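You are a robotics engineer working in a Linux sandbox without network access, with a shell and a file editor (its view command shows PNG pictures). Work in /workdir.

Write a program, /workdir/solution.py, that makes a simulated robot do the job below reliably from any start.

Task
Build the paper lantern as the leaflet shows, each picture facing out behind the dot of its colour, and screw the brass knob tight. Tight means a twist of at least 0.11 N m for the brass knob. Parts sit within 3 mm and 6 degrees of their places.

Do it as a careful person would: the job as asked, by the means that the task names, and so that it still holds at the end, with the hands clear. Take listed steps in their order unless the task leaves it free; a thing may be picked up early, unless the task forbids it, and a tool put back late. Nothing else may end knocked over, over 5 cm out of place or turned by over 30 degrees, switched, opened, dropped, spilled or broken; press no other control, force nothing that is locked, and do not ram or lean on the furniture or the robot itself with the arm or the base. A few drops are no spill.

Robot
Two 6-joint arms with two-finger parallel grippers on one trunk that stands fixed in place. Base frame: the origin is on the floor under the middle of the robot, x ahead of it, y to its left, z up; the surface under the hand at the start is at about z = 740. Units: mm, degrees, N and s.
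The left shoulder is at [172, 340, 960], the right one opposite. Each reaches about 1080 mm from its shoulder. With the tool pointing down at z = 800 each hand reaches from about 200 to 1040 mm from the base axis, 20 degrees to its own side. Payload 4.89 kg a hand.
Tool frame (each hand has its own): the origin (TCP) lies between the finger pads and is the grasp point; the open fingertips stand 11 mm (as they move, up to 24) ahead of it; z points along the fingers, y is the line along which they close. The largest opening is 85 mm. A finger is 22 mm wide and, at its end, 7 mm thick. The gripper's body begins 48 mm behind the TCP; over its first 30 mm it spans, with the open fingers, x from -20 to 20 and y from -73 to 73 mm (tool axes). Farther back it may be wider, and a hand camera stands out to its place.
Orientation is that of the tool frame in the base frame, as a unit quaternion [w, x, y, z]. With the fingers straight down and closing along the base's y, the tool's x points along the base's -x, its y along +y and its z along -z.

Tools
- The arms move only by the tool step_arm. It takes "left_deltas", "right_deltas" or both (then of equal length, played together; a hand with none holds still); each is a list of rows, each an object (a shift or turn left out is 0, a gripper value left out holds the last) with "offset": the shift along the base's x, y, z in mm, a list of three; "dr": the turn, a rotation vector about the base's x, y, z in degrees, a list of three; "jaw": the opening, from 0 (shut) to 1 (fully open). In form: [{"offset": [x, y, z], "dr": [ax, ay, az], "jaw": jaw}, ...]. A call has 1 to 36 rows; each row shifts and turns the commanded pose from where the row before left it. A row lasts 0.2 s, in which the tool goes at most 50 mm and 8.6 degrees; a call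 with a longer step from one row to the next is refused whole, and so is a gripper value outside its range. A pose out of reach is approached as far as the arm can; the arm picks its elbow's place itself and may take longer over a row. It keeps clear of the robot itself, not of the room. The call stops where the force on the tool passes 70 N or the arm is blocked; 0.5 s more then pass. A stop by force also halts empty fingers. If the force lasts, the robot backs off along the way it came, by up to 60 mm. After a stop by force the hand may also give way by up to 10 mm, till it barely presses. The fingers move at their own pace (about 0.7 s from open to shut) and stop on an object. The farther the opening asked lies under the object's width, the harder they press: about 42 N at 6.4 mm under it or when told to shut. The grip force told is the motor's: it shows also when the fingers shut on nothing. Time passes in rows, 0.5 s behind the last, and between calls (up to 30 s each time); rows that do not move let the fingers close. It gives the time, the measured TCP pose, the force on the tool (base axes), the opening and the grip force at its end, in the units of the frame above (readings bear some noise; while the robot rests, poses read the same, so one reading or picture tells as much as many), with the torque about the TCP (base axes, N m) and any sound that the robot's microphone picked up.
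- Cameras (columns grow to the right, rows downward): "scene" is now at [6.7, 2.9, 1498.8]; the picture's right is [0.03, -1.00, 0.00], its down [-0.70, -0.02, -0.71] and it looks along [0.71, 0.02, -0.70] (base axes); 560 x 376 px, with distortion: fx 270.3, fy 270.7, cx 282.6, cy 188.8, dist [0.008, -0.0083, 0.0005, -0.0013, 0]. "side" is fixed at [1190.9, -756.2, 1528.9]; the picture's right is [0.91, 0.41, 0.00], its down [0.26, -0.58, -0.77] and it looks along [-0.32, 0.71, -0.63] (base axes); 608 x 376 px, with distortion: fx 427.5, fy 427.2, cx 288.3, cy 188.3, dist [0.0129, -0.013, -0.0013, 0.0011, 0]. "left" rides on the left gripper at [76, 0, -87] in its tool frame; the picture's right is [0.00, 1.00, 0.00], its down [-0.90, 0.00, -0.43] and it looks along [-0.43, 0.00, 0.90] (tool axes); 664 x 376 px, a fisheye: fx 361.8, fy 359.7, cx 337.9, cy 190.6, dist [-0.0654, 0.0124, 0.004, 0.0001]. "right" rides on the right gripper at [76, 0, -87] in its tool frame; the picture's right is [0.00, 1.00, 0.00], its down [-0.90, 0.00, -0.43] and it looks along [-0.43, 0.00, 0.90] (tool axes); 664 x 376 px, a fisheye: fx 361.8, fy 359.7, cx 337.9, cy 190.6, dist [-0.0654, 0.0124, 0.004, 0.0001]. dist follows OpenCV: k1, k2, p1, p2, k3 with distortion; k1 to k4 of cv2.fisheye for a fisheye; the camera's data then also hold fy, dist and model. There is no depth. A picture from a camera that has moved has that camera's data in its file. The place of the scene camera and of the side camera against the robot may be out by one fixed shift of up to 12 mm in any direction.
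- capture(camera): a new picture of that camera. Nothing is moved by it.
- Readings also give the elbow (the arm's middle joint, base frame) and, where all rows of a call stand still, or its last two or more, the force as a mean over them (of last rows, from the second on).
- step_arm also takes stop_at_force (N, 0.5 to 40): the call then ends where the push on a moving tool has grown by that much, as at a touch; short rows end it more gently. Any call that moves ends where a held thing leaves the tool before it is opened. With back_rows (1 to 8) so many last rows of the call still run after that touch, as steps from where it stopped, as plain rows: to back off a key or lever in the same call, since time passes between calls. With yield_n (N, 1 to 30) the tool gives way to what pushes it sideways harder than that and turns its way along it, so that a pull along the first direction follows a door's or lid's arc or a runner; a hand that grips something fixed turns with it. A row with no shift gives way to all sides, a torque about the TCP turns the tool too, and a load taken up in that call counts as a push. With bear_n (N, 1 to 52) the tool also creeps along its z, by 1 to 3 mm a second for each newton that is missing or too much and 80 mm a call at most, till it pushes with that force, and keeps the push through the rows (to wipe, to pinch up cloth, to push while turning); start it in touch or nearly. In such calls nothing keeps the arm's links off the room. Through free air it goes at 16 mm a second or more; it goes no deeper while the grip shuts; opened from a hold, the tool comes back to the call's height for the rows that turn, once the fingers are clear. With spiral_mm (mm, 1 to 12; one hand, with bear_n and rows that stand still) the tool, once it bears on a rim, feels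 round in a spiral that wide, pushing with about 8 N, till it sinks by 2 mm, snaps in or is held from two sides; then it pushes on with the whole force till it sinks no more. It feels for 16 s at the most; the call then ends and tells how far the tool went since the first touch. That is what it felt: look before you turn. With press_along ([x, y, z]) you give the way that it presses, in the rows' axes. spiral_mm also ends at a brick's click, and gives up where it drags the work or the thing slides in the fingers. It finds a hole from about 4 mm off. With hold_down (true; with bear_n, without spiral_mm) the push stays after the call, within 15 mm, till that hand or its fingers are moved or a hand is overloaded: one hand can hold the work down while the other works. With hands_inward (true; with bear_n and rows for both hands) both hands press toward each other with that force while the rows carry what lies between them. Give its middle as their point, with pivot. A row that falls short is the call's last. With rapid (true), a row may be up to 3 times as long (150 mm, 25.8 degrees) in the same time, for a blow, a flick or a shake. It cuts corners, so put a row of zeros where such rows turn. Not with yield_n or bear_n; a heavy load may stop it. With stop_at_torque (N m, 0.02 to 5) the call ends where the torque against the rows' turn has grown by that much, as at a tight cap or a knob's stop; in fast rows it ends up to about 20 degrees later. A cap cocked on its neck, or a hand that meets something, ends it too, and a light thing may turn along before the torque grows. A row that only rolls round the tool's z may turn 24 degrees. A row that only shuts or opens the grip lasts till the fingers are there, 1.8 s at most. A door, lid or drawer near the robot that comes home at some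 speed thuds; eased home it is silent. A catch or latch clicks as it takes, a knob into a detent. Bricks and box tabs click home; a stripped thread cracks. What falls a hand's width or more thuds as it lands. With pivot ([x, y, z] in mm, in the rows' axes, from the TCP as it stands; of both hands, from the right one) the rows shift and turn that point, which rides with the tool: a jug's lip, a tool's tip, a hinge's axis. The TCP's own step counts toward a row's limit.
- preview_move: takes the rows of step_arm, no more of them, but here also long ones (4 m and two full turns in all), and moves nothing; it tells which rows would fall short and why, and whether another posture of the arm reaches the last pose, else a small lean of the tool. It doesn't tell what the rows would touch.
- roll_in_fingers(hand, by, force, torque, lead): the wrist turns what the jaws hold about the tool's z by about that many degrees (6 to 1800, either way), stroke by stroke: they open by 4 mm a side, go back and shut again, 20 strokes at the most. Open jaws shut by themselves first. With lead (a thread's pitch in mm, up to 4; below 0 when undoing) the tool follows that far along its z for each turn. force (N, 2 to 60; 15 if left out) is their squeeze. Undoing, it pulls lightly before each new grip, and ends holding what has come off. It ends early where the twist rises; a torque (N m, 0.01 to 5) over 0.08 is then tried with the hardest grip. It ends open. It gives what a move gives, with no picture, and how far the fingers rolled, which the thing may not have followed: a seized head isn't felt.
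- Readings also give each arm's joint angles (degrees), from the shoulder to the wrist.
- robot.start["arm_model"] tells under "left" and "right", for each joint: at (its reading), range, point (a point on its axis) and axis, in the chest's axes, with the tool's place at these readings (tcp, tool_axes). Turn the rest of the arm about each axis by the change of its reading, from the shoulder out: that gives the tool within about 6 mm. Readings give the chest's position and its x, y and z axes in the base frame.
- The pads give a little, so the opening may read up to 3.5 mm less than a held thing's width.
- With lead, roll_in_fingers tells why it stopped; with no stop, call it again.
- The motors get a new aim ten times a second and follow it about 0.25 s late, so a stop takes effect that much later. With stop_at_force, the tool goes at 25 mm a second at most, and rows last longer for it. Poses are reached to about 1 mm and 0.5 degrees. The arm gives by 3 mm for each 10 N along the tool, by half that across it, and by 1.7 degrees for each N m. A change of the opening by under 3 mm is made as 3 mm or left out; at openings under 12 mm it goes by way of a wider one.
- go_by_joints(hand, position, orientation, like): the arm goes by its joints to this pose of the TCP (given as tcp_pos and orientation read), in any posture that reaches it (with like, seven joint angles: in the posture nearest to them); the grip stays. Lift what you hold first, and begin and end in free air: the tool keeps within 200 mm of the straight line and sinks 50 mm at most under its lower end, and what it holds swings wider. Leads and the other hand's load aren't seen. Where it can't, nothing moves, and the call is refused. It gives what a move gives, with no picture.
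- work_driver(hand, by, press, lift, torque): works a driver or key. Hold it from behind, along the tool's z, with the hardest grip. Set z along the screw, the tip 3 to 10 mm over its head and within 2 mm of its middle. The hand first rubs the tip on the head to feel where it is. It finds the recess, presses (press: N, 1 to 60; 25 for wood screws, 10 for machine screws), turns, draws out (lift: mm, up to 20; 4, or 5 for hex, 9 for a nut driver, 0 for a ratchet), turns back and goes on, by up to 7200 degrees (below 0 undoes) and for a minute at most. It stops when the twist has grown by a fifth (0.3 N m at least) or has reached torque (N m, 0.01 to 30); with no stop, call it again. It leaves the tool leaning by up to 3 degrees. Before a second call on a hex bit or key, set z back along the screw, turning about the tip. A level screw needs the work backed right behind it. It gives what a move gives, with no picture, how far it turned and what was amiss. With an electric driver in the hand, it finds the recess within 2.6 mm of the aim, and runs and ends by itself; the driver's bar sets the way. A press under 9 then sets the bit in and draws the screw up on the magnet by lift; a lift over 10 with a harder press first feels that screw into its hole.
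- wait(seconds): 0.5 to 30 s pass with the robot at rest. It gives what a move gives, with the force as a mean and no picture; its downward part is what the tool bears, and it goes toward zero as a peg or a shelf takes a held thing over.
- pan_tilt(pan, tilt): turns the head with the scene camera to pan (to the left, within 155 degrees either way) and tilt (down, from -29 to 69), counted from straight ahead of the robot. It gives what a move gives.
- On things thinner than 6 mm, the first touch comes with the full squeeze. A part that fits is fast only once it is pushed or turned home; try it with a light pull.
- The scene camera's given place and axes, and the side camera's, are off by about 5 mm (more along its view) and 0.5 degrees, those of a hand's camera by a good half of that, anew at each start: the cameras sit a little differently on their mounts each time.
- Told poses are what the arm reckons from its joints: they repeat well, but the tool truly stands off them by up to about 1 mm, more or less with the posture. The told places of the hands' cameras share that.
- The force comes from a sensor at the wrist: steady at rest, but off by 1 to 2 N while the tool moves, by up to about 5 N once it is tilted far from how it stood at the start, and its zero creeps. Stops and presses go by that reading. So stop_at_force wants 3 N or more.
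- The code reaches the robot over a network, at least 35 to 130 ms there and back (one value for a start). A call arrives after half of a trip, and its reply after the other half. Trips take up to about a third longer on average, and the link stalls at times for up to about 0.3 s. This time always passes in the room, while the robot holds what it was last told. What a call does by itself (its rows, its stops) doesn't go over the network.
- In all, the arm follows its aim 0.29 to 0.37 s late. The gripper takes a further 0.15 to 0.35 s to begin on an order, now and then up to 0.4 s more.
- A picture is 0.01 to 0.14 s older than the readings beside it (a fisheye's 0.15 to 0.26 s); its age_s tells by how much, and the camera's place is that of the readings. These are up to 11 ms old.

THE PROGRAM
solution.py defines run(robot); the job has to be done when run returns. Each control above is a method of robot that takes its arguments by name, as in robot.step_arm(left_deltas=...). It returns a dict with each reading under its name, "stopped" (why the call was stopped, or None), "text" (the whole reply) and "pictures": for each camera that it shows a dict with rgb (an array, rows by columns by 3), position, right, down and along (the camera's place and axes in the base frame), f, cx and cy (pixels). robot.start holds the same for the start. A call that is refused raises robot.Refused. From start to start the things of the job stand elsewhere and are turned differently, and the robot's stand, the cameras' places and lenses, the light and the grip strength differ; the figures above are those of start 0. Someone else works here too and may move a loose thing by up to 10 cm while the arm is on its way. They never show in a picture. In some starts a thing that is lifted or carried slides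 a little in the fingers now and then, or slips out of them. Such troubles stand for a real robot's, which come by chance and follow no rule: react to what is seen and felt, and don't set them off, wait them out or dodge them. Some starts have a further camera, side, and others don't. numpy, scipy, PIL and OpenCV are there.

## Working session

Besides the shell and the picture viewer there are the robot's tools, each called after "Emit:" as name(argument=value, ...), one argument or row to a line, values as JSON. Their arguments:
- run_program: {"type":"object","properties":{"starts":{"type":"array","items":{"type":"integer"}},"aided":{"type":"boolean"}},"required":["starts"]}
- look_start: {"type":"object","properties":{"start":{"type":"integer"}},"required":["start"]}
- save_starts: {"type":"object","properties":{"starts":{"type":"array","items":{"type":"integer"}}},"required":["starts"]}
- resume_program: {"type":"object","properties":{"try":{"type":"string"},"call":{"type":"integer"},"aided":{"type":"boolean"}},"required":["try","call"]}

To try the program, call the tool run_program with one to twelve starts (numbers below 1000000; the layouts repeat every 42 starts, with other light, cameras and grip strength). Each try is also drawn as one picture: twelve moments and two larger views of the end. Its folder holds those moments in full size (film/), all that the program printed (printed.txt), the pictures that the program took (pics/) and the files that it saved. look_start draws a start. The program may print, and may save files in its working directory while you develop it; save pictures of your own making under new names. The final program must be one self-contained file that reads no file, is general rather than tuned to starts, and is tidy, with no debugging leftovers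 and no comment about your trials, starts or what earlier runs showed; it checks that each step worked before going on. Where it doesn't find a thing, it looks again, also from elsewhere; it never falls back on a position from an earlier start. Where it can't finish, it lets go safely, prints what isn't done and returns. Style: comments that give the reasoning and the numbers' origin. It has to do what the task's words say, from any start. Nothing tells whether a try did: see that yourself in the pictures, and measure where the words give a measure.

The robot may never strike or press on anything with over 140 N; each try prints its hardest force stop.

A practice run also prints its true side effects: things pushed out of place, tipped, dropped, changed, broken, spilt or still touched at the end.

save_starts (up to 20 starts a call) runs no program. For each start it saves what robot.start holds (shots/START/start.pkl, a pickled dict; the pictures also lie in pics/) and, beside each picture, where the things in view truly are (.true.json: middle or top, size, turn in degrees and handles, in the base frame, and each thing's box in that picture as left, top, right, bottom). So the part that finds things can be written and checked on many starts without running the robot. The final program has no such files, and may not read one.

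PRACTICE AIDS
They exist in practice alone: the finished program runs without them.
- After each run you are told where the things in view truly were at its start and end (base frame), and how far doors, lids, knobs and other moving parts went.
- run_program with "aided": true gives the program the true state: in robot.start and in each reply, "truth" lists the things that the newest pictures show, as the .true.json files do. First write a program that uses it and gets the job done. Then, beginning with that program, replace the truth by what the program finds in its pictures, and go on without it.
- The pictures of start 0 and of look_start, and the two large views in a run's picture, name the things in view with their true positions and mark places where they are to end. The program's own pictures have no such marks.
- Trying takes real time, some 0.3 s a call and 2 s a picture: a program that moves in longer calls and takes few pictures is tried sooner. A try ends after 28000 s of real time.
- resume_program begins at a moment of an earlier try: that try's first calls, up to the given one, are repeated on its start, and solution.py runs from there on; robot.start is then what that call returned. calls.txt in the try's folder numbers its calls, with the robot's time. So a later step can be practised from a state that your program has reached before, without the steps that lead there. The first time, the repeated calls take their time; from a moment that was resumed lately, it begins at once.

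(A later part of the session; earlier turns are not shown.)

```bash
cd /workdir/runs/022_start1; awk '/== choose candle/,/== choose post/' log.txt | cut -c1-200 | head -90
```

```text
== choose candle [ 641.9 -156.6  740. ]  left lean 5 cost 0.9 SEAT 0.9s
#72 t=179  left_deltas=13 rows -> [641.1, -154.2, 842.0] F[0.3, 0.5, -0.4] T[-0.08, 0.04, -0.01] gap 62.1/0.0  
#73 capture left
   confirm candle (-0.2 -0.9 0.0|0.0 0.0 0.0) sup 0.84 T[battery d[ 0.7 -0.5  0. ] yaw 63.0/0 tilt 0/0.0]
#74 t=181  left_deltas=3 rows -> [640.9, -156.0, 839.0] F[0.1, 0.2, -0.1] T[-0.04, 0.01, 0.0] gap 62.1/0.1  
#75 t=184  left_deltas=13 rows stop_at_force=6.0 -> [641.3, -156.1, 781.2] F[0.0, 0.1, 0.3] T[-0.01, -0.01, 0.0] gap 62.1/0.0  
#76 capture left
   confirm candle (-0.1 -0.3 0.0|0.0 0.0 0.0) sup 0.85 T[battery d[ 0.6 -0.8  0. ] yaw 63.0/0 tilt 0/0.0]
#77 t=186  left_deltas=3 rows -> [641.4, -156.1, 778.4] F[0.1, 0.1, 0.3] T[-0.02, 0.01, 0.0] gap 62.1/0.1  
#78 t=188  left_deltas=1 rows -> [641.4, -156.0, 778.4] F[0.2, 0.2, -0.2] T[-0.04, 0.0, 0.0] gap 37.2/24.4  
#79 t=191  left_deltas=14 rows stop_at_force=20 -> [641.1, -156.0, 840.9] F[-0.1, 0.2, -1.2] T[-0.05, -0.01, -0.01] gap 37.2/25.7  
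      tip err (-0.2 0.2 -0.5|0.1 -0.1 0.1)
#80 t=194  left_deltas=8 rows -> [750.0, -48.5, 841.4] F[0.4, 0.0, -0.2] T[-0.02, 0.06, -0.01] gap 37.2/24.7  
#81 capture left
   lantern (0.3 0.0 -0.0|-0.0 -0.0 -0.0) sup 0.85
   grip candle (0.1 0.6 0.0|0.3 0.1 -0.0) sup 0.87 0.89 T[battery d[ 0.8 -0.3 -0. ] yaw 83.0/20 tilt 0/0.3]
#82 t=196  left_deltas=8 rows stop_at_force=4.0 -> [749.2, -49.5, 807.7] F[0.3, 0.1, 0.4] T[-0.02, 0.06, 0.01] gap 37.2/24.8  
      tip err (-0.4 -0.2 -0.2|0.0 0.3 -0.0)
#83 t=198  left_deltas=3 rows stop_at_force=4.0 -> [748.8, -48.3, 806.1] F[-0.3, -0.3, -0.2] T[0.02, -0.04, 0.02] gap 37.2/24.7  
      tip err (-0.0 0.9 0.2|-0.1 -0.2 -0.0)
#84 t=200  left_deltas=12 rows stop_at_force=4.0 -> [749.5, -49.6, 799.2] F[0.9, -0.1, 0.0] T[-0.07, 0.02, 0.0] gap 37.2/25.0 stopped in row 11 (left hand): TOUCH 
      tip err (-0.0 -0.5 3.3|-0.1 0.1 -0.0)
#85 t=203  left_deltas=8 rows stop_at_force=6.0 -> [749.8, -49.3, 796.4] F[-1.1, -1.8, 5.1] T[0.01, 0.03, 0.0] gap 37.2/25.1  
      tip err (0.4 -0.5 3.5|-0.3 -0.0 -0.0)
#86 t=205  left_deltas=1 rows -> [749.8, -49.3, 796.4] F[0.1, -0.2, 0.1] T[0.0, 0.02, 0.0] gap 62.1/0.0  
#87 t=207  left_deltas=6 rows -> [749.1, -48.3, 838.9] F[-0.3, -0.1, -0.7] T[-0.02, -0.04, -0.01] gap 62.1/0.0  
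#88 capture left
   lantern (0.3 0.2 0.1|-0.1 -0.0 -0.0) sup 0.89
   follow candle True moved (0.7 -0.7 0.4|-0.0 0.1 0.1) off (0.7 -0.7 0.4|-0.0 0.1 0.1) sup 0.69 0.69 T[battery d[ 1.1 -0.5 -0.1] yaw 83.0/20 tilt 0/0.1]
#89 t=208  left_deltas=1 rows -> [749.1, -48.3, 838.9] F[-0.3, 0.0, -1.0] T[-0.03, -0.05, -0.01] gap 62.1/0.0  
CHECKPOINT 89
== choose chimney [562.9 135.7 740. ]  right lean 0 cost 0.6 SEAT 0.9s
#90 t=216  left_deltas=29 rows -> [330.1, 430.4, 1130.6] F[-0.2, -0.2, -0.4] T[0.02, -0.02, 0.0] gap 62.1/0.0  
#91 t=222  right_deltas=28 rows -> [562.8, 134.6, 861.3] F[-0.6, -0.3, 0.5] T[0.05, -0.1, 0.01] gap 79.2/0.0  
#92 capture right
   confirm chimney (0.1 -0.8 0.0|0.0 0.0 0.0) sup 0.93 T[frosted d[ 0.  -0.1  0. ] yaw -43.0/0 tilt 0/0.0]
#93 t=223  right_deltas=3 rows -> [562.7, 133.7, 859.8] F[-1.1, -0.4, 0.5] T[0.06, -0.16, 0.0] gap 79.2/0.1  
#94 t=227  right_deltas=13 rows stop_at_force=6.0 -> [562.4, 133.5, 800.7] F[-1.1, -0.2, 0.9] T[0.02, -0.15, 0.01] gap 79.2/0.1  
#95 capture right
   confirm chimney (-0.1 -0.1 0.0|0.0 0.0 0.0) sup 0.94 T[frosted d[-0.1 -0.2  0. ] yaw -43.0/0 tilt 0/0.0]
#96 t=228  right_deltas=3 rows -> [562.9, 133.7, 798.0] F[-1.3, 0.0, 0.6] T[0.02, -0.19, 0.02] gap 79.2/0.1  
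#97 t=230  right_deltas=1 rows -> [562.8, 133.6, 798.1] F[-1.3, -0.5, 0.4] T[0.06, -0.18, 0.02] gap 54.3/24.9  
#98 t=234  right_deltas=14 rows stop_at_force=20 -> [563.2, 133.5, 860.2] F[-0.9, 0.1, -0.3] T[-0.01, -0.13, 0.0] gap 54.3/24.9  
      tip err (0.1 -0.6 -0.8|-0.4 0.2 0.2)
#99 t=237  right_deltas=9 rows -> [750.4, -50.9, 861.0] F[-0.9, -0.9, -0.4] T[0.14, -0.14, 0.01] gap 54.3/25.0  
#100 capture right
   lantern (-0.1 -0.3 0.1|-0.0 0.0 0.0) sup 0.70
   grip chimney (-0.2 0.2 0.5|-0.1 -0.2 0.0) sup 0.95 0.95 T[frosted d[0.2 0.3 0.6] yaw -63.0/-20 tilt 0/0.4]
#101 t=239  right_deltas=8 rows stop_at_force=4.0 -> [750.3, -51.6, 828.7] F[-0.3, -0.9, 1.5] T[0.11, -0.09, 0.02] gap 54.3/25.2 stopped in row 8 (right hand): TOUCH 
      tip err (0.3 -0.1 1.8|0.2 -0.3 -0.1)
#102 t=241  right_deltas=3 rows -> [750.1, -51.3, 829.6] F[-0.5, -1.0, -0.4] T[0.13, -0.06, 0.02] gap 54.3/25.3  
#103 capture right
   lantern (-0.3 -0.2 0.3|-0.0 0.0 0.1) sup 0.74
   grip chimney (0.1 -0.4 -0.2|-0.0 -0.0 0.0) sup 0.97 0.97 T[frosted d[-0.3 -0.3  0.2] yaw -63.0/-20 tilt 0/0.4]
#104 t=242  right_deltas=2 rows stop_at_force=4.0 -> [750.2, -51.3, 828.6] F[-0.1, -0.8, 1.0] T[0.08, -0.15, 0.01] gap 54.3/25.2 stopped in row 2 (right hand): TOUCH 
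      tip err (-0.3 -0.3 1.7|0.1 -0.1 -0.0)
#105 t=243  right_deltas=3 rows -> [750.3, -51.4, 829.3] F[-0.4, -0.8, -0.4] T[0.12, -0.06, 0.01] gap 54.3/24.6  
#106 t=244  right_deltas=2 rows stop_at_force=4.0 -> [750.2, -51.4, 828.8] F[-1.1, -1.1, 0.8] T[0.12, -0.18, 0.01] gap 54.3/24.3 stopped in row 2 (right hand): TOUCH 
      tip err (-0.3 0.6 1.9|0.2 -0.1 -0.0)
#107 t=246  right_deltas=3 rows -> [750.3, -51.3, 829.4] F[-0.9, -1.0, -0.6] T[0.14, -0.13, 0.02] gap 54.3/24.8  
#108 t=247  right_deltas=2 rows stop_at_force=4.0 -> [751.0, -50.7, 828.9] F[-1.9, -1.2, 0.9] T[0.08, -0.23, 0.0] gap 54.3/25.0 stopped in row 2 (right hand): TOUCH 
      tip err (0.2 -0.4 2.0|0.0 -0.0 -0.0)
#109 t=249  right_deltas=3 rows -> [750.9, -50.3, 829.5] F[-1.4, -0.7, -0.7] T[0.09, -0.21, 0.0] gap 54.3/24.6  
#110 t=250  right_deltas=2 rows stop_at_force=4.0 -> [750.8, -50.4, 828.7] F[-1.5, 0.1, 1.0] T[-0.04, -0.21, 0.01] gap 54.3/24.4 stopped in row 2 (right hand): TOUCH 
      tip err (0.8 0.7 1.8|0.0 -0.0 -0.0)
#111 t=251  right_deltas=3 rows -> [750.8, -50.4, 829.6] F[-1.4, -0.4, -0.3] T[0.06, -0.19, 0.01] gap 54.3/25.0  
#112 t=252  right_deltas=2 rows stop_at_force=4.0 -> [751.5, -51.2, 828.6] F[-3.0, 0.4, 2.8] T[0.08, -0.06, 0.03] gap 54.3/24.7  
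      tip err (-0.2 0.2 1.7|0.1 0.1 -0.0)
#113 t=254  right_deltas=5 rows stop_at_force=4.0 -> [751.3, -51.3, 828.5] F[-1.7, 0.0, 1.2] T[0.02, -0.09, 0.01] gap 54.3/24.2 stopped in row 5 (right hand): TOUCH 
      tip err (-0.3 0.1 3.6|0.1 0.0 -0.0)
#114 t=255  right_deltas=3 rows -> [751.3, -51.3, 829.2] F[-1.0, -0.4, -1.2] T[0.04, -0.14, 0.01] gap 54.3/24.6  
#115 capture right
   lantern (-0.1 -0.4 0.4|-0.0 0.0 0.1) sup 0.73
   grip chimney (-0.2 0.0 -0.0|-0.1 -0.0 0.0) sup 0.97 0.97 T[frosted d[-0.3 -0.3  1. ] yaw -63.0/-20 tilt 0/0.0]
#116 t=257  right_deltas=2 rows stop_at_force=4.0 -> [750.1, -51.3, 828.6] F[-0.7, -0.1, 1.1] T[-0.01, -0.16, 0.02] gap 54.3/24.6 stopped in row 2 (right hand): TOUCH 
      tip err (0.7 0.5 1.9|0.1 -0.3 -0.0)
#117 t=258  right_deltas=3 rows -> [749.8, -51.2, 829.4] F[-0.8, 0.0, -0.3] T[0.01, -0.1, 0.02] gap 54.3/24.9  
#118 t=259  right_deltas=2 rows stop_at_force=4.0 -> [750.9, -51.6, 828.8] F[-0.8, -0.3, 1.1] T[0.01, -0.15, 0.02] gap 54.3/24.6 stopped in row 2 (right hand): TOUCH 
      tip err (-0.3 0.5 2.1|0.1 -0.3 -0.0)
#119 t=261  right_deltas=3 rows -> [751.0, -51.6, 829.4] F[-0.7, -0.4, -0.5] T[0.04, -0.11, 0.02] gap 54.3/24.2  
#120 t=262  right_deltas=2 rows stop_at_force=4.0 -> [750.4, -50.1, 828.5] F[-0.3, -1.0, 1.0] T[0.11, -0.08, 0.01] gap 54.3/25.0 stopped in row 2 (right hand): TOUCH 
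      tip err (0.8 -0.3 1.8|-0.2 -0.5 -0.0)
#121 t=264  right_deltas=3 rows -> [750.4, -49.9, 829.4] F[-0.2, -0.8, -0.6] T[0.1, -0.01, 0.01] gap 54.3/24.5  
#122 t=265  right_deltas=2 rows stop_at_force=4.0 -> [751.2, -49.9, 828.7] F[-1.9, -1.1, 2.9] T[0.1, -0.05, 0.03] gap 54.3/25.2  
      tip err (-0.9 0.1 2.0|-0.3 0.1 -0.0)
#123 t=266  right_deltas=6 rows stop_at_force=4.0 -> [751.1, -50.5, 828.6] F[-1.3, -0.7, 0.8] T[0.05, -0.1, 0.02] gap 54.3/25.0 stopped in row 5 (right hand): TOUCH 
      tip err (-0.8 -0.3 3.9|-0.1 0.0 -0.0)
#124 t=268  right_deltas=3 rows -> [752.0, -50.5, 829.4] F[-1.8, -1.2, -0.5] T[0.12, -0.08, 0.0] gap 54.3/24.5  
#125 t=269  right_deltas=2 rows stop_at_force=4.0 -> [750.3, -52.0, 828.7] F[-0.9, -0.6, 1.4] T[-0.01, -0.08, 0.02] gap 54.3/24.7 stopped in row 2 (right hand): TOUCH 
      tip err (0.1 1.2 2.0|0.4 -0.2 -0.0)
```

```bash
cd /workdir/runs/022_start52; grep -v '^#' log.txt | grep -v 'tip err\|CHECK' | cut -c1-190 | sed -n '1,130p'
```

```text
   find base [651.4   1.3 740. ] 0 score 0.55 1.1s
   find leaflet [980.5 -75.5 740. ] -92 score 0.36 1.4s
   cal left (-1.1 0.9 1.5|-0.3 -0.1 -0.1) (650.3 -0.3 740.5|0.0 0.0 -0.1)
   cal right (-1.6 -0.4 1.3|-0.2 0.2 -0.4) (651.3 -0.6 740.8|0.0 0.0 0.1)
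   find post holder [ 740.3 -451.5  740. ] 109 score 0.43 1.4s
   find panel holder [609.9 420.6 740. ] 110 score 0.47 1.3s
   find panel holder [806.1 315.2 740. ] 88 score 0.33 1.3s
   find frame [497.5 176.5 740. ] 63 score 0.60 0.7s
   find lid [455.6  10.3 740. ] 67 score 0.57 0.7s
   find candle [ 748.  -130.4  740. ] 0 score 0.39 0.6s
   find chimney [ 627.5 -234.7  740. ] 0 score 0.48 0.4s
   find knob [771.   28.4 754.9] 148 score 0.51 0.7s
   grooves [ 811.  -426.5  747. ] -161 12
   grooves [ 763.9 -443.2  747. ] 109 12
   grooves [ 716.8 -459.9  747. ] -161 12
   grooves [ 669.6 -476.5  747. ] -71 12
   picture [628.7 370.  746. ] -70 [  5. -29.] 12
   picture [591.1 471.3 746. ] -70 [-21.  -4.] 12
   picture [804.2 261.2 746. ] -92 [ 3. 41.] 12
   picture [807.9 369.2 746. ] -92 [23. 10.] 12
== choose frame [497.5 176.5 740. ] later left lean 5 cost 1.7 SEAT 1.2s
== choose lid [455.6  10.3 740. ] later left lean 0 cost 0.9 SEAT 0.3s
== choose knob [771.   28.4 754.9] later left lean -77 cost 1.2 [691.1 175.  754.9] 2.0s
   confirm knob (0.1 0.0 0.6|-1.0 -0.0 0.2) sup 0.74 T[brass d[ 1.  -0.5  0.2] yaw 112.0/147 tilt 103/103.0]
   confirm knob (0.1 -0.0 0.3|0.7 0.0 -0.2) sup 0.75 T[brass d[ 0.6 -0.5  0.2] yaw 112.0/148 tilt 103/103.0]
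   grip knob (0.1 0.2 -0.0|-0.1 0.1 -0.0) sup 0.79 0.83 T[brass d[0.4 0.2 0.6] yaw 144.0/179 tilt 103/103.0]
== choose knob [691.1 175.  754.9] later left lean -68 cost 3.2 SEAT 0.4s
== choose candle [ 748.  -130.4  740. ]  right lean 0 cost 0.8 SEAT 0.8s
   confirm candle (-0.3 -0.5 0.0|0.0 0.0 0.0) sup 0.86 T[battery d[ 1.7 -0.9  0. ] yaw -69.0/0 tilt 0/0.0]
   confirm candle (-0.6 -0.1 0.0|0.0 0.0 0.0) sup 0.74 T[battery d[ 1.1 -0.9  0. ] yaw -69.0/0 tilt 0/0.0]
   lantern (0.6 0.6 -0.3|0.0 0.0 -0.1) sup 0.86
   grip candle (0.1 -0.7 0.4|-0.3 0.3 -0.0) sup 0.94 0.94 T[battery d[ 0.9 -0.5 -0.1] yaw -70.0/-0 tilt 0/0.2]
   lantern (0.5 0.4 -0.4|0.0 0.1 -0.1) sup 0.85
   follow candle True moved (0.7 0.3 0.4|-0.0 0.0 -0.1) off (0.7 0.3 0.4|-0.0 0.0 -0.1) sup 0.76 0.76 T[battery d[ 1.5 -0.1 -0.1] yaw -70.0/-0 tilt 0/0.0]
== choose chimney [ 627.5 -234.7  740. ]  left lean 0 cost 0.5 SEAT 0.7s
   confirm chimney (-0.4 0.7 0.0|0.0 0.0 0.0) sup 0.95 T[frosted d[1. 0. 0.] yaw 86.0/0 tilt 0/0.0]
   confirm chimney (-0.1 0.3 0.0|0.0 0.0 0.0) sup 0.96 T[frosted d[1.  0.3 0. ] yaw 86.0/0 tilt 0/0.0]
   lantern (0.4 -0.4 -0.5|-0.0 0.0 0.1) sup 0.78
   grip chimney (0.0 0.7 0.4|0.0 -0.1 0.0) sup 0.95 0.95 T[frosted d[ 0.2 -0.1  0.5] yaw 106.0/20 tilt 0/0.3]
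   lantern (0.2 -0.5 -0.4|-0.0 0.0 0.1) sup 0.76
   follow chimney True moved (0.8 -0.2 0.5|-0.1 0.0 0.1) off (0.8 -0.2 0.5|-0.1 0.0 0.1) sup 0.96 0.96 T[frosted d[ 0.6 -0.3 -0. ] yaw 107.0/20 tilt 0/0.1]
== choose post [ 811.  -426.5  747. ]  right lean 0 cost 0.8 SEAT 0.1s
   confirm post (1.3 -0.4 0.0|0.1 0.2 0.0) sup 0.83 0.79 T[grooved d[-0.6 -1.6 -0. ] yaw -160.0/-160 tilt 0/0.2]
   confirm post (-0.0 -0.4 0.0|-0.0 -0.2 -0.1) sup 0.82 0.88 T[grooved d[-0.5 -1.2  0. ] yaw -160.0/-161 tilt 0/0.1]
   lantern (0.1 0.7 0.1|-0.0 0.0 -0.0) sup 0.70
   grip post (-0.5 -0.1 -0.1|-0.3 -0.0 0.2) sup 0.77 0.79 T[grooved d[ 0.4 -1.  -0.1] yaw -180.0/-180 tilt 1/0.7]
   lantern (0.0 0.6 0.1|0.0 -0.0 -0.0) sup 0.70
   follow post True moved (0.0 0.2 -0.0|-0.1 0.1 -0.3) off (0.0 0.2 -0.0|-0.1 0.1 -0.3) sup 0.73 0.73 T[grooved d[ 0.7 -0.7 -0. ] yaw 180.0/180 tilt 0/0.1]
== choose post [ 762. -443.  747.]  right lean 0 cost 0.8 SEAT 0.1s
   confirm post (-0.2 -0.6 0.0|-0.2 0.1 -0.1) sup 0.85 0.82 T[grooved d[-0.5 -1.  -0. ] yaw 110.0/109 tilt 0/0.2]
   confirm post (0.1 0.2 0.0|0.1 -0.0 0.1) sup 0.85 0.87 T[grooved d[-0.6 -1.   0. ] yaw 110.0/110 tilt 0/0.1]
   lantern (0.2 0.9 -0.2|-0.0 0.0 -0.1) sup 0.70
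   grip post (0.0 -0.5 -0.2|-0.1 -0.3 0.1) sup 0.76 0.79 T[grooved d[ 0.1 -0.3 -0.6] yaw 90.0/90 tilt 1/0.4]
   lantern (0.4 0.5 -0.4|-0.0 0.0 -0.1) sup 0.69
   follow post True moved (-0.1 0.2 -0.0|-0.4 -0.0 0.1) off (-0.1 0.2 -0.0|-0.4 -0.0 0.1) sup 0.79 0.78 T[grooved d[ 0.2 -0.5 -0. ] yaw 90.0/90 tilt 0/0.4]
== choose post [ 667.9 -476.5  747. ]  right lean 0 cost 0.9 SEAT 0.1s
   confirm post (-0.0 0.7 0.0|0.1 -0.1 0.1) sup 0.80 0.92 T[grooved d[-0.6 -1.3 -0. ] yaw -70.0/-70 tilt 0/0.1]
   confirm post (-0.1 -0.3 0.0|0.1 -0.0 -0.5) sup 0.82 0.91 T[grooved d[-1.  -1.3 -0. ] yaw -70.0/-71 tilt 0/0.2]
   lantern (-0.6 0.4 -0.2|0.0 0.0 -0.0) sup 0.75
   grip post (-0.5 0.1 -0.0|-0.2 0.5 -0.0) sup 0.84 0.75 T[grooved d[-0.3 -0.5  0.1] yaw -90.0/-90 tilt 0/0.2]
   lantern (-0.2 0.1 -0.1|-0.0 0.0 -0.0) sup 0.76
   follow post True moved (0.2 -0.2 -0.0|0.1 0.1 -0.3) off (0.2 -0.2 -0.0|0.1 0.1 -0.3) sup 0.75 0.75 T[grooved d[ 0.5 -0.7 -0. ] yaw -90.0/-90 tilt 0/0.2]
== choose post [ 715.1 -459.9  747. ]  right lean 5 cost 1.0 SEAT 0.1s
   confirm post (-0.3 -0.4 0.0|0.3 0.1 0.4) sup 0.82 0.86 T[grooved d[-1.  -1.1 -0. ] yaw -160.0/-160 tilt 0/0.4]
   confirm post (0.1 -0.1 -0.0|-0.1 0.1 -0.1) sup 0.87 0.92 T[grooved d[-1.1 -1.2 -0. ] yaw -160.0/-161 tilt 0/0.3]
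   lantern (-0.3 -0.1 0.1|0.0 -0.0 -0.0) sup 0.73
   grip post (0.9 -0.5 -0.3|-0.3 -0.2 0.1) sup 0.85 0.85 T[grooved d[ 0.3 -1.2 -1. ] yaw 0.0/0 tilt 1/0.6]
   lantern (-0.3 0.1 0.2|0.0 -0.0 -0.1) sup 0.71
   follow post True moved (-0.2 0.0 -0.0|0.1 -0.2 1.0) off (-0.2 0.0 -0.0|0.1 -0.2 1.0) sup 0.73 0.73 T[grooved d[ 0.4 -0.5 -0. ] yaw 0.0/1 tilt 0/0.2]
== choose green panel [591.1 471.3 746. ]  left lean 0 cost 1.2 SEAT 0.1s
   confirm green panel (0.3 -1.9 0.0|-0.1 0.1 0.1) sup 0.93 0.94 T[green d[ 0.5 -0.8 -0.2] yaw -69.0/-70 tilt 0/0.1]
   confirm green panel (-0.5 -0.3 -0.0|-0.1 0.2 0.1) sup 0.87 0.83 T[green d[ 0.2 -0.5 -0.2] yaw -69.0/-69 tilt 0/0.3]
   lantern (-0.4 -0.4 -0.2|0.0 0.0 0.0) sup 0.68
   grip green panel (0.3 -0.7 0.2|0.1 -0.1 -0.2) sup 0.96 0.74 T[green d[ 0.5 -1.3 -0.2] yaw 90.0/90 tilt 0/0.1]
   follow post True moved (-0.2 -0.2 -0.0|-0.0 -0.1 0.1) off (-0.2 0.0 -0.0|-0.1 -0.0 -0.1) sup 0.75 0.75 T[grooved d[ 1.1 -0.5 -0. ] yaw 180.0/180 tilt 0/0.1]
   follow post True moved (0.0 0.0 -0.0|0.2 0.1 0.1) off (-0.0 0.2 -0.0|-0.1 0.1 0.2) sup 0.78 0.70 T[grooved d[ 0.4 -0.4 -0. ] yaw 90.0/90 tilt 0/0.1]
   lantern (-0.2 -0.5 -0.2|0.0 0.0 0.1) sup 0.61
   follow post True moved (0.0 -0.0 -0.0|-0.1 -0.1 0.2) off (-0.2 0.0 -0.0|-0.2 -0.1 0.1) sup 0.84 0.84 T[grooved d[ 1.1 -0.6 -0. ] yaw -180.0/-180 tilt 0/0.2]
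   follow post True moved (-0.1 -0.3 -0.0|0.2 -0.0 -1.0) off (-0.1 -0.1 -0.0|0.1 0.0 -0.8) sup 0.86 0.86 T[grooved d[ 0.9 -0.5 -0. ] yaw 89.0/89 tilt 0/0.1]
   follow green panel True moved (-0.0 0.1 0.0|-0.0 0.0 -0.1) off (-0.0 0.1 0.0|-0.0 0.0 -0.1) sup 0.98 0.98 T[green d[ 0.7 -0.4 -0.7] yaw 90.0/90 tilt 0/0.0]
== choose purple panel [804.2 261.2 746. ]  left lean 0 cost 1.0 SEAT 0.1s
   confirm purple panel (-1.0 -1.3 0.0|-0.1 0.3 -0.1) sup 0.88 0.91 T[purple d[ 1.  -0.  -0.2] yaw -92.0/-92 tilt 0/0.3]
   confirm purple panel (-0.1 -0.5 -0.0|0.0 0.0 0.0) sup 0.86 0.89 T[purple d[ 0.4 -0.  -0.2] yaw -92.0/-92 tilt 0/0.3]
   lantern (0.3 -0.4 -0.2|0.0 0.0 0.0) sup 0.76
   grip purple panel (0.2 -0.3 0.2|0.1 -0.0 -0.1) sup 0.95 0.94 T[purple d[ 1.2 -0.8 -0.4] yaw -180.0/-180 tilt 0/0.1]
   follow post True moved (-0.0 0.4 -0.0|-0.2 -0.2 0.2) off (0.1 0.2 -0.0|-0.0 -0.0 -0.1) sup 0.81 0.81 T[grooved d[ 1.1 -0.5 -0. ] yaw -90.0/-90 tilt 0/0.1]
   follow post True moved (-0.1 0.2 0.0|0.2 0.1 0.2) off (-0.3 0.2 -0.0|0.1 0.0 0.3) sup 0.71 0.71 T[grooved d[ 1.1 -0.5 -0. ] yaw -180.0/-180 tilt 0/0.1]
   lantern (0.5 -0.5 -0.2|-0.0 0.0 0.1) sup 0.75
   follow post True moved (-0.0 -0.2 -0.0|0.2 0.0 -0.3) off (0.1 0.0 -0.1|0.1 -0.0 -0.4) sup 0.78 0.78 T[grooved d[ 0.7 -0.5 -0.1] yaw -90.0/-90 tilt 0/0.1]
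   follow post True moved (-0.1 -0.2 -0.0|0.0 0.1 -1.4) off (-0.4 -0.0 -0.0|0.1 0.1 -1.2) sup 0.87 0.87 T[grooved d[ 1.1 -0.3 -0. ] yaw 179.0/179 tilt 0/0.1]
   follow purple panel True moved (0.0 -0.1 0.0|0.1 -0.0 0.1) off (0.0 -0.1 0.0|0.1 -0.0 0.1) sup 0.97 0.97 T[purple d[ 0.8 -0.3 -0.7] yaw -180.0/-180 tilt 0/0.1]
== choose red panel [806.3 370.5 746. ]  left lean 0 cost 0.9 SEAT 0.1s
   confirm red panel (2.1 0.9 0.0|0.1 -0.1 -0.4) sup 0.73 0.69 T[red d[ 1.1 -1.5 -0.2] yaw -92.0/-92 tilt 0/0.2]
   confirm red panel (-0.4 -0.2 0.0|-0.1 -0.1 0.1) sup 0.88 0.93 T[red d[ 1.  -1.1 -0.2] yaw -92.0/-92 tilt 0/0.2]
   lantern (-0.0 -0.4 -0.1|-0.0 0.0 0.1) sup 0.78
   grip red panel (-0.3 0.5 0.2|-0.1 -0.1 -0.1) sup 0.96 0.96 T[red d[ 0.4 -0.2  0.3] yaw 0.0/-0 tilt 0/0.3]
   follow post True moved (0.2 0.0 -0.0|-0.3 0.1 0.1) off (0.1 -0.0 -0.1|-0.2 0.1 -0.7) sup 0.84 0.84 T[grooved d[ 0.6 -0.2 -0.1] yaw 89.0/89 tilt 0/0.2]
   follow post True moved (0.2 0.3 -0.0|-0.2 0.0 -1.1) off (0.0 0.4 -0.0|-0.1 -0.2 -0.1) sup 0.83 0.83 T[grooved d[ 0.6  0.1 -0. ] yaw 0.0/-0 tilt 0/0.2]
   lantern (0.1 -0.4 -0.3|-0.0 0.0 0.1) sup 0.73
   follow post True moved (-0.1 -0.2 0.0|-0.0 -0.0 -0.6) off (0.0 -0.2 -0.0|-0.2 0.1 -1.3) sup 0.79 0.79 T[grooved d[ 0.8 -0.3 -0. ] yaw 89.0/89 tilt 0/0.2]
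   follow post True moved (0.1 -0.2 -0.0|0.1 0.1 -0.7) off (0.1 0.2 -0.0|0.0 -0.1 -0.8) sup 0.81 0.81 T[grooved d[ 0.7 -0.2 -0. ] yaw -1.0/-1 tilt 0/0.1]
   follow red panel True moved (0.0 0.0 0.0|-0.0 0.0 0.3) off (0.0 0.0 0.0|-0.0 0.0 0.3) sup 0.97 0.97 T[red d[ 0.8 -0.4 -0.7] yaw 0.0/0 tilt 0/0.0]
== choose yellow panel [627.1 369.7 746. ]  left lean 0 cost 1.0 SEAT 0.1s
   confirm yellow panel (0.7 0.1 0.0|0.0 -0.0 0.2) sup 0.91 0.89 T[yellow d[ 1.5 -0.9 -0.2] yaw -69.0/-69 tilt 0/0.0]
   confirm yellow panel (0.0 0.3 -0.0|-0.0 -0.0 -0.1) sup 0.95 0.92 T[yellow d[ 1.7 -0.8 -0.2] yaw -69.0/-69 tilt 0/0.1]
   lantern (-0.1 -0.7 -0.2|0.0 -0.0 0.1) sup 0.71
   grip yellow panel (-0.5 0.4 -0.0|-0.1 -0.0 -0.1) sup 0.96 0.94 T[yellow d[ 0.2 -1.3 -0.5] yaw -90.0/-90 tilt 0/0.3]
   follow post True moved (0.3 -0.2 0.0|0.0 -0.1 -0.3) off (0.5 0.0 -0.0|0.0 -0.2 -1.1) sup 0.77 0.77 T[grooved d[ 1.  -0.4 -0. ] yaw -1.0/-1 tilt 0/0.2]
   follow post True moved (0.1 -0.0 -0.0|-0.1 0.1 0.2) off (0.2 0.0 -0.1|0.0 0.1 -0.2) sup 0.76 0.76 T[grooved d[ 0.8 -0.7 -0.1] yaw -90.0/-90 tilt 0/0.1]
   lantern (-0.3 -0.4 -0.6|0.0 -0.0 0.0) sup 0.72
   follow post True moved (-0.4 0.1 -0.0|-0.1 0.1 1.0) off (0.1 0.1 -0.0|-0.0 -0.1 -0.1) sup 0.78 0.78 T[grooved d[ 0.7 -0.3 -0. ] yaw 0.0/-0 tilt 0/0.1]
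   follow post True moved (-0.3 -0.1 -0.0|-0.1 -0.1 0.3) off (-0.1 -0.1 -0.1|-0.1 0.0 0.1) sup 0.79 0.79 T[grooved d[ 0.8 -0.4 -0.1] yaw -90.0/-90 tilt 0/0.1]
   follow yellow panel True moved (0.0 -0.1 0.0|0.1 0.0 -0.2) off (0.0 -0.1 0.0|0.1 0.0 -0.2) sup 0.95 0.96 T[yellow d[ 0.6 -1.4 -0.7] yaw -90.0/-90 tilt 0/0.1]
== choose frame [497.5 176.5 740. ]  left lean 5 cost 1.7 SEAT 1.0s
   confirm frame (0.6 0.3 0.0|0.0 0.0 0.1) sup 0.91 T[top d[1.5 0.2 0.2] yaw -117.0/63 tilt 0/0.0]
   confirm frame (-0.2 0.2 0.0|0.0 0.0 -0.1) sup 0.90 T[top d[1.2 0.1 0.2] yaw -117.0/63 tilt 0/0.0]
   lantern (0.0 -0.2 -0.4|0.0 -0.0 0.0) sup 0.73
   grip frame (0.5 0.1 0.7|-0.2 -0.2 0.0) sup 0.93 0.92 T[top d[ 0.4 -0.4 -0. ] yaw -90.0/90 tilt 0/0.4]
   follow post True moved (-0.0 -0.3 0.0|0.2 -0.2 -0.1) off (-0.4 -0.3 -0.0|0.3 -0.1 -1.3) sup 0.64 0.55 T[grooved d[ 1.3  0.2 -0. ] yaw 179.0/179 tilt 0/0.3]
   follow post False moved (0.0 0.0 0.0|-0.0 0.0 -0.0) off (0.0 -0.2 -0.0|-0.2 0.1 -1.3) sup 0.00 0.00 T[grooved d[ 0.8 -0.3 -0. ] yaw 89.0/89 tilt 0/0.2]
   follow post True moved (-0.4 0.1 -0.0|0.0 -0.1 0.1) off (-0.3 0.2 -0.0|0.0 -0.2 -0.0) sup 0.82 0.82 T[grooved d[ 0.2 -0.2 -0. ] yaw 0.0/-0 tilt 0/0.2]
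   follow post True moved (-0.1 -0.3 0.0|0.2 -0.2 0.2) off (-0.2 -0.4 -0.1|0.2 -0.2 0.3) sup 0.78 0.78 T[grooved d[ 0.3 -0.  -0.1] yaw -90.0/-90 tilt 0/0.2]
   lantern (0.1 -0.2 -0.4|0.0 -0.0 0.1) sup 0.73
   follow post True moved (0.0 0.0 -0.0|0.0 0.0 1.1) off (-0.4 -0.3 -0.0|0.3 -0.1 -0.2) sup 0.61 0.61 T[grooved d[ 1.3  0.2 -0. ] yaw 179.0/180 tilt 0/0.3]
   follow post False moved (0.0 0.0 0.0|-0.0 0.0 -0.0) off (0.0 -0.2 -0.0|-0.2 0.1 -1.3) sup 0.00 0.00 T[grooved d[ 0.8 -0.3 -0. ] yaw 89.0/89 tilt 0/0.2]
   follow post True moved (0.0 0.1 0.0|0.0 0.0 -0.3) off (-0.3 0.3 -0.0|0.0 -0.2 -0.3) sup 0.69 0.69 T[grooved d[ 0.3 -0.1 -0. ] yaw 0.0/-0 tilt 0/0.2]
   follow post True moved (0.1 0.1 -0.0|0.1 -0.1 0.1) off (-0.1 -0.3 -0.1|0.3 -0.2 0.4) sup 0.79 0.79 T[grooved d[ 0.2 -0.1 -0.1] yaw -90.0/-90 tilt 0/0.3]
   follow frame True moved (0.3 0.4 0.2|-0.2 -0.0 -0.2) off (0.3 0.4 0.2|-0.2 -0.0 -0.2) sup 0.86 0.86 T[top d[ 0.4 -0.1 -0.6] yaw -90.0/90 tilt 0/0.2]
== choose lid [455.6  10.3 740. ]  left lean 0 cost 0.9 SEAT 0.2s
   confirm lid (0.4 0.6 0.0|0.0 0.0 -0.2) sup 0.87 T[lantern d[ 1.2 -0.1  0.5] yaw -23.0/67 tilt 0/0.0]
```

```bash
cd /workdir; wc -l dev/src/*.py; cat dev/src/10_geometry.py dev/src/20_arm.py
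```

```text
   81 dev/src/10_geometry.py
  173 dev/src/20_arm.py
  311 dev/src/30_vision.py
  184 dev/src/40_shapes.py
  207 dev/src/50_bench.py
  153 dev/src/60_grips.py
  205 dev/src/70_survey.py
  111 dev/src/75_watch.py
  129 dev/src/80_moves.py
   63 dev/src/85_knob.py
   48 dev/src/89_job.py
 1665 total
import collections
import functools
import itertools

import cv2
import numpy as np
from scipy import ndimage, optimize
from scipy.spatial.transform import Rotation

# ----------------------------------------------------------------------------
# Poses: 4 x 4 matrices in the base frame, mm and degrees
# ----------------------------------------------------------------------------

UP = np.array([0.0, 0.0, 1.0])


def shift(x=0.0, y=0.0, z=0.0):
    T = np.eye(4)
    T[:3, 3] = x, y, z
    return T


def turn(x=0.0, y=0.0, z=0.0):
    """The turn with this rotation vector."""
    T = np.eye(4)
    T[:3, :3] = Rotation.from_rotvec([x, y, z], degrees=True).as_matrix()
    return T


def inv(T):
    return np.linalg.inv(T)


def apply(T, points):
    return np.asarray(points, float) @ T[:3, :3].T + T[:3, 3]


def unit(v):
    return v / (np.linalg.norm(v, axis=-1, keepdims=True) + 1e-12)


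def rotvec(T):
    return Rotation.from_matrix(T[:3, :3]).as_rotvec(degrees=True)


def yaw_of(T):
    return np.degrees(np.arctan2(T[1, 0], T[0, 0]))


def tilt_of(T):
    return np.degrees(np.arccos(np.clip(T[2, 2], -1, 1)))


def standing(x, y, z, yaw=0.0):
    return shift(x, y, z) @ turn(z=yaw)


def fingers_down(heading=0.0, lean=0.0):
    """Tool turn with the camera behind the fingers as seen along the heading.

    A positive lean swings the fingertips forward along the heading; the line
    along which the fingers close stays level."""
    return turn(z=heading) @ turn(y=180.0 - lean)


def between(A, B, share):
    """The pose that lies this share of the straight way from A to B."""
    T = turn(*(share * rotvec(B @ inv(A)))) @ A
    T[:3, 3] = A[:3, 3] + share * (B[:3, 3] - A[:3, 3])
    return T


def apart(A, B):
    """Distance and angle between two poses."""
    return np.linalg.norm(B[:3, 3] - A[:3, 3]), np.linalg.norm(rotvec(B @ inv(A)))


class Trouble(Exception):
    """A step did not go as planned; the text says what was seen or felt."""


# ----------------------------------------------------------------------------
# The arms: kinematics, clearance and paths
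# ----------------------------------------------------------------------------

TABLE = 740.0
# Link sizes and joint ranges as in robot.start["arm_model"], without its fixed third joint.
UPPER_ARM, FOREARM, SIDE_STEP, WRIST, TOOL = 425.0, 392.0, 134.0, 100.0, 242.0
# The ranges are cut by 5 degrees, and the elbow keeps a bend so that the arm stays in control.
JOINT_LOW = np.array([-165.0, -90.0, 10.0, -61.0, 25.0, -170.0])
JOINT_HIGH = np.array([165.0, 107.0, 159.0, 268.0, 155.0, 170.0])
CAMERA_MOUNT = shift(76, 0, -87) @ turn(y=-25.5) @ turn(z=90)


def fingertip(gap):
    """How far the tips stand ahead of the TCP: they swing on 57 mm links, 24 shut and 11 open."""
    return 24.0 - 57.0 + np.sqrt(57.0 ** 2 - (gap / 2 - 6.0) ** 2)


def hand_balls(gap):
    """Balls (x, y, z, radius) in the tool frame that cover the gripper and its camera."""
    tip, half = fingertip(gap), gap / 2
    balls = [(0, 0, z, 42) for z in (-105, -145, -185, -225, -265)]
    balls += [(82, 0, -100, 28), (50, 0, -115, 24)]
    for s in (1, -1):
        balls += [(x, s * (half + 3.5), tip - back, 3.6) for x in (-7.5, 0, 7.5) for back in (3.6, 12, 21)]
        balls += [(0, s * (half + 10), tip - 35, 13), (0, s * (half + 18), tip - 52, 16),
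                  (0, s * 52, -66, 22), (0, s * 20, -68, 22)]
    return np.array(balls, float)


def box_balls(half, middle=(0, 0, 0)):
    """Balls that fill a box, to stand for a thing in the hand."""
    radius = min(min(half), 12.0)
    axes = [np.linspace(radius - h, h - radius, int((h - radius) // 10) + 1 + (h > radius)) for h in half]
    return np.array([(*np.add(p, middle), radius) for p in itertools.product(*axes)])


class Arm:
    """Closed-form kinematics in the elbow-up posture in which the robot starts."""

    def __init__(self, name):
        self.name = name
        self.side = 1 if name == "left" else -1
        self.foot = np.array([60.0, 420.0 * self.side, 960.0])

    def axes(self, swing):
        azimuth = -self.side * swing
        out = np.stack([np.cos(azimuth), np.sin(azimuth), 0 * azimuth], -1)
        return out, -self.side * np.cross(UP, out)

    def forward(self, joints):
        """Tool poses and balls that cover the links, for rows of joint angles."""
        q = np.radians(np.atleast_2d(joints))
        out, inward = self.axes(q[:, 0])
        a, b, c, d, e = (v[:, None] for v in (q[:, 1], q[:, 1] + q[:, 2], q[:, 1] + q[:, 2] - q[:, 3],
                                              q[:, 4], q[:, 5]))
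        elbow = self.foot + 7 * inward + UPPER_ARM * (out * np.sin(a) + UP * np.cos(a))
        wrist = elbow + FOREARM * (out * np.sin(b) + UP * np.cos(b))
        ahead = out * np.cos(c) - UP * np.sin(c)
        z = inward * np.cos(d) + self.side * np.cross(ahead, inward) * np.sin(d)
        x = -ahead * np.cos(e) + self.side * np.cross(z, ahead) * np.sin(e)
        knuckle = wrist + (SIDE_STEP - 7) * inward
        T = np.tile(np.eye(4), (len(q), 1, 1))
        T[:, :3] = np.stack([x, np.cross(z, x), z, knuckle + WRIST * ahead + TOOL * z], -1)
        links = [(self.foot + 138 * inward, elbow + 131 * inward, 52, 12), (elbow, wrist, 39, 15),
                 (elbow + 20 * inward, elbow + 140 * inward, 56, 4), (wrist - 20 * inward, knuckle, 42, 5),
                 (knuckle - 10 * ahead, knuckle + WRIST * ahead, 42, 4)]
        balls = [np.c_[p + s * (r - p), np.full(len(q), radius)]
                 for p, r, radius, count in links for s in np.linspace(0, 1, count)]
        return T, np.stack(balls, 1)

    def joints(self, T, slack=0.0):
        """Joint angles for a tool pose, or None where it is out of reach or range."""
        z = T[:3, 2]
        hub = T[:3, 3] - TOOL * z - self.foot
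        radius = np.hypot(hub[0], hub[1])
        if radius < SIDE_STEP + 50:
            return None
        swing = -self.side * np.arctan2(hub[1], hub[0]) - np.arcsin(SIDE_STEP / radius)
        out, inward = self.axes(swing)
        ahead = unit(self.side * np.cross(inward, z))
        wrist = hub - WRIST * ahead
        r, h = wrist @ out, wrist[2]
        cos_elbow = (r * r + h * h - UPPER_ARM ** 2 - FOREARM ** 2) / (2 * UPPER_ARM * FOREARM)
        if abs(cos_elbow) >= 1:
            return None
        elbow = np.arccos(cos_elbow)
        shoulder = np.arctan2(r, h) - np.arctan2(FOREARM * np.sin(elbow), UPPER_ARM + FOREARM * cos_elbow)
        pitch = np.arctan2(-ahead[2], ahead @ out)
        roll = np.arctan2(self.side * np.cross(z, ahead) @ T[:3, 0], -ahead @ T[:3, 0])
        q = np.degrees([swing, shoulder, elbow, shoulder + elbow - pitch, np.arccos(z @ inward), roll])
        return q if np.all((q >= JOINT_LOW - slack) & (q <= JOINT_HIGH + slack)) else None

    def balls(self, joints, tool_balls):
        T, links = self.forward(joints)
        centres = tool_balls[:, :3] @ T[:, :3, :3].transpose(0, 2, 1) + T[:, None, :3, 3]
        radii = np.broadcast_to(tool_balls[:, 3:], centres.shape[:2] + (1,))
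        return np.concatenate([links, np.concatenate([centres, radii], -1)], 1)


class Room:
    """What an arm must keep clear of: solids (pose, half sizes, round or not) and the other arm's balls."""

    def __init__(self, solids, others):
        self.solids = [(inv(T), np.array(half, float), is_round) for T, half, is_round in solids]
        self.others = others

    def clearance(self, balls):
        """The least gap for each set of balls."""
        return self.gaps(balls).min(1)

    def gaps(self, balls):
        centres, radii = balls[..., :3], balls[..., 3]
        squares = ((centres ** 2).sum(-1)[..., None] + (self.others[:, :3] ** 2).sum(-1)
                   - 2 * centres @ self.others[:, :3].T)
        gap = (np.sqrt(np.maximum(squares, 0)) - self.others[:, 3]).min(-1)
        for into, half, is_round in self.solids:
            gap = np.minimum(gap, distance_to_solid(apply(into, centres), half, is_round))
        return gap - radii


def distance_to_solid(points, half, is_round):
    """From points in its own frame to a box or an upright cylinder; below 0 inside."""
    over = np.abs(points) - half
    if is_round:
        over = np.stack([np.hypot(points[..., 0], points[..., 1]) - half[0], over[..., 2]], -1)
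    return np.sqrt((np.maximum(over, 0) ** 2).sum(-1)) + np.minimum(over.max(-1), 0)


def joint_line(a, b, step):
    # The roll moves nothing far from the tool, so it counts for a quarter.
    count = int(np.max(np.abs(b - a) * [1, 1, 1, 0.6, 0.5, 0.25]) / step) + 2
    return np.linspace(a, b, count)


def find_path(arm, start, goal, tool_balls, room, margin=25.0):
    """Joint angles to pass through from start to goal, or None.

    Where an end lies nearer to something than the margin, the gap has to grow
    from there. A blocked straight way is bent by one or two points, raised
    ones first."""
    ends = room.clearance(arm.balls([start, goal], tool_balls))

    def free(a, b):
        q = joint_line(a, b, 1.2)
        need = np.full(len(q), margin)
        for end, gap in zip((start, goal), ends):
            need = np.minimum(need, gap - 1.5 + 0.8 * np.abs(q - end)[:, :3].max(1))
        return np.all(room.clearance(arm.balls(q, tool_balls)) >= need)

    if free(start, goal):
        return [goal]

    def raised(q, by):
        # Lifting the shoulder raises the hand; the wrist takes the turn back.
        return np.clip(q + [0, -by, 0, -by, 0, 0], JOINT_LOW, JOINT_HIGH)

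    rng = np.random.default_rng(0)
    options = []
    for by in (3, 6, 9, 13, 18, 24, 30):
        options += [[raised((start + goal) / 2, by)], [raised(start, by), raised(goal, by)],
                    [raised(start, by)], [raised(goal, by)]]
    for spread in np.linspace(0.3, 1.5, 150):
        options.append([np.clip(raised(start + share * (goal - start), rng.uniform(0, 30))
                                + spread * rng.normal(0, [12, 8, 15, 15, 8, 10]), JOINT_LOW, JOINT_HIGH)
                        for share in np.sort(rng.uniform(0, 1, rng.integers(1, 3)))])
    for points in options:
        way = [start, *points, goal]
        if all(free(a, b) for a, b in zip(way, way[1:])):
            return way[1:]
    return None
```

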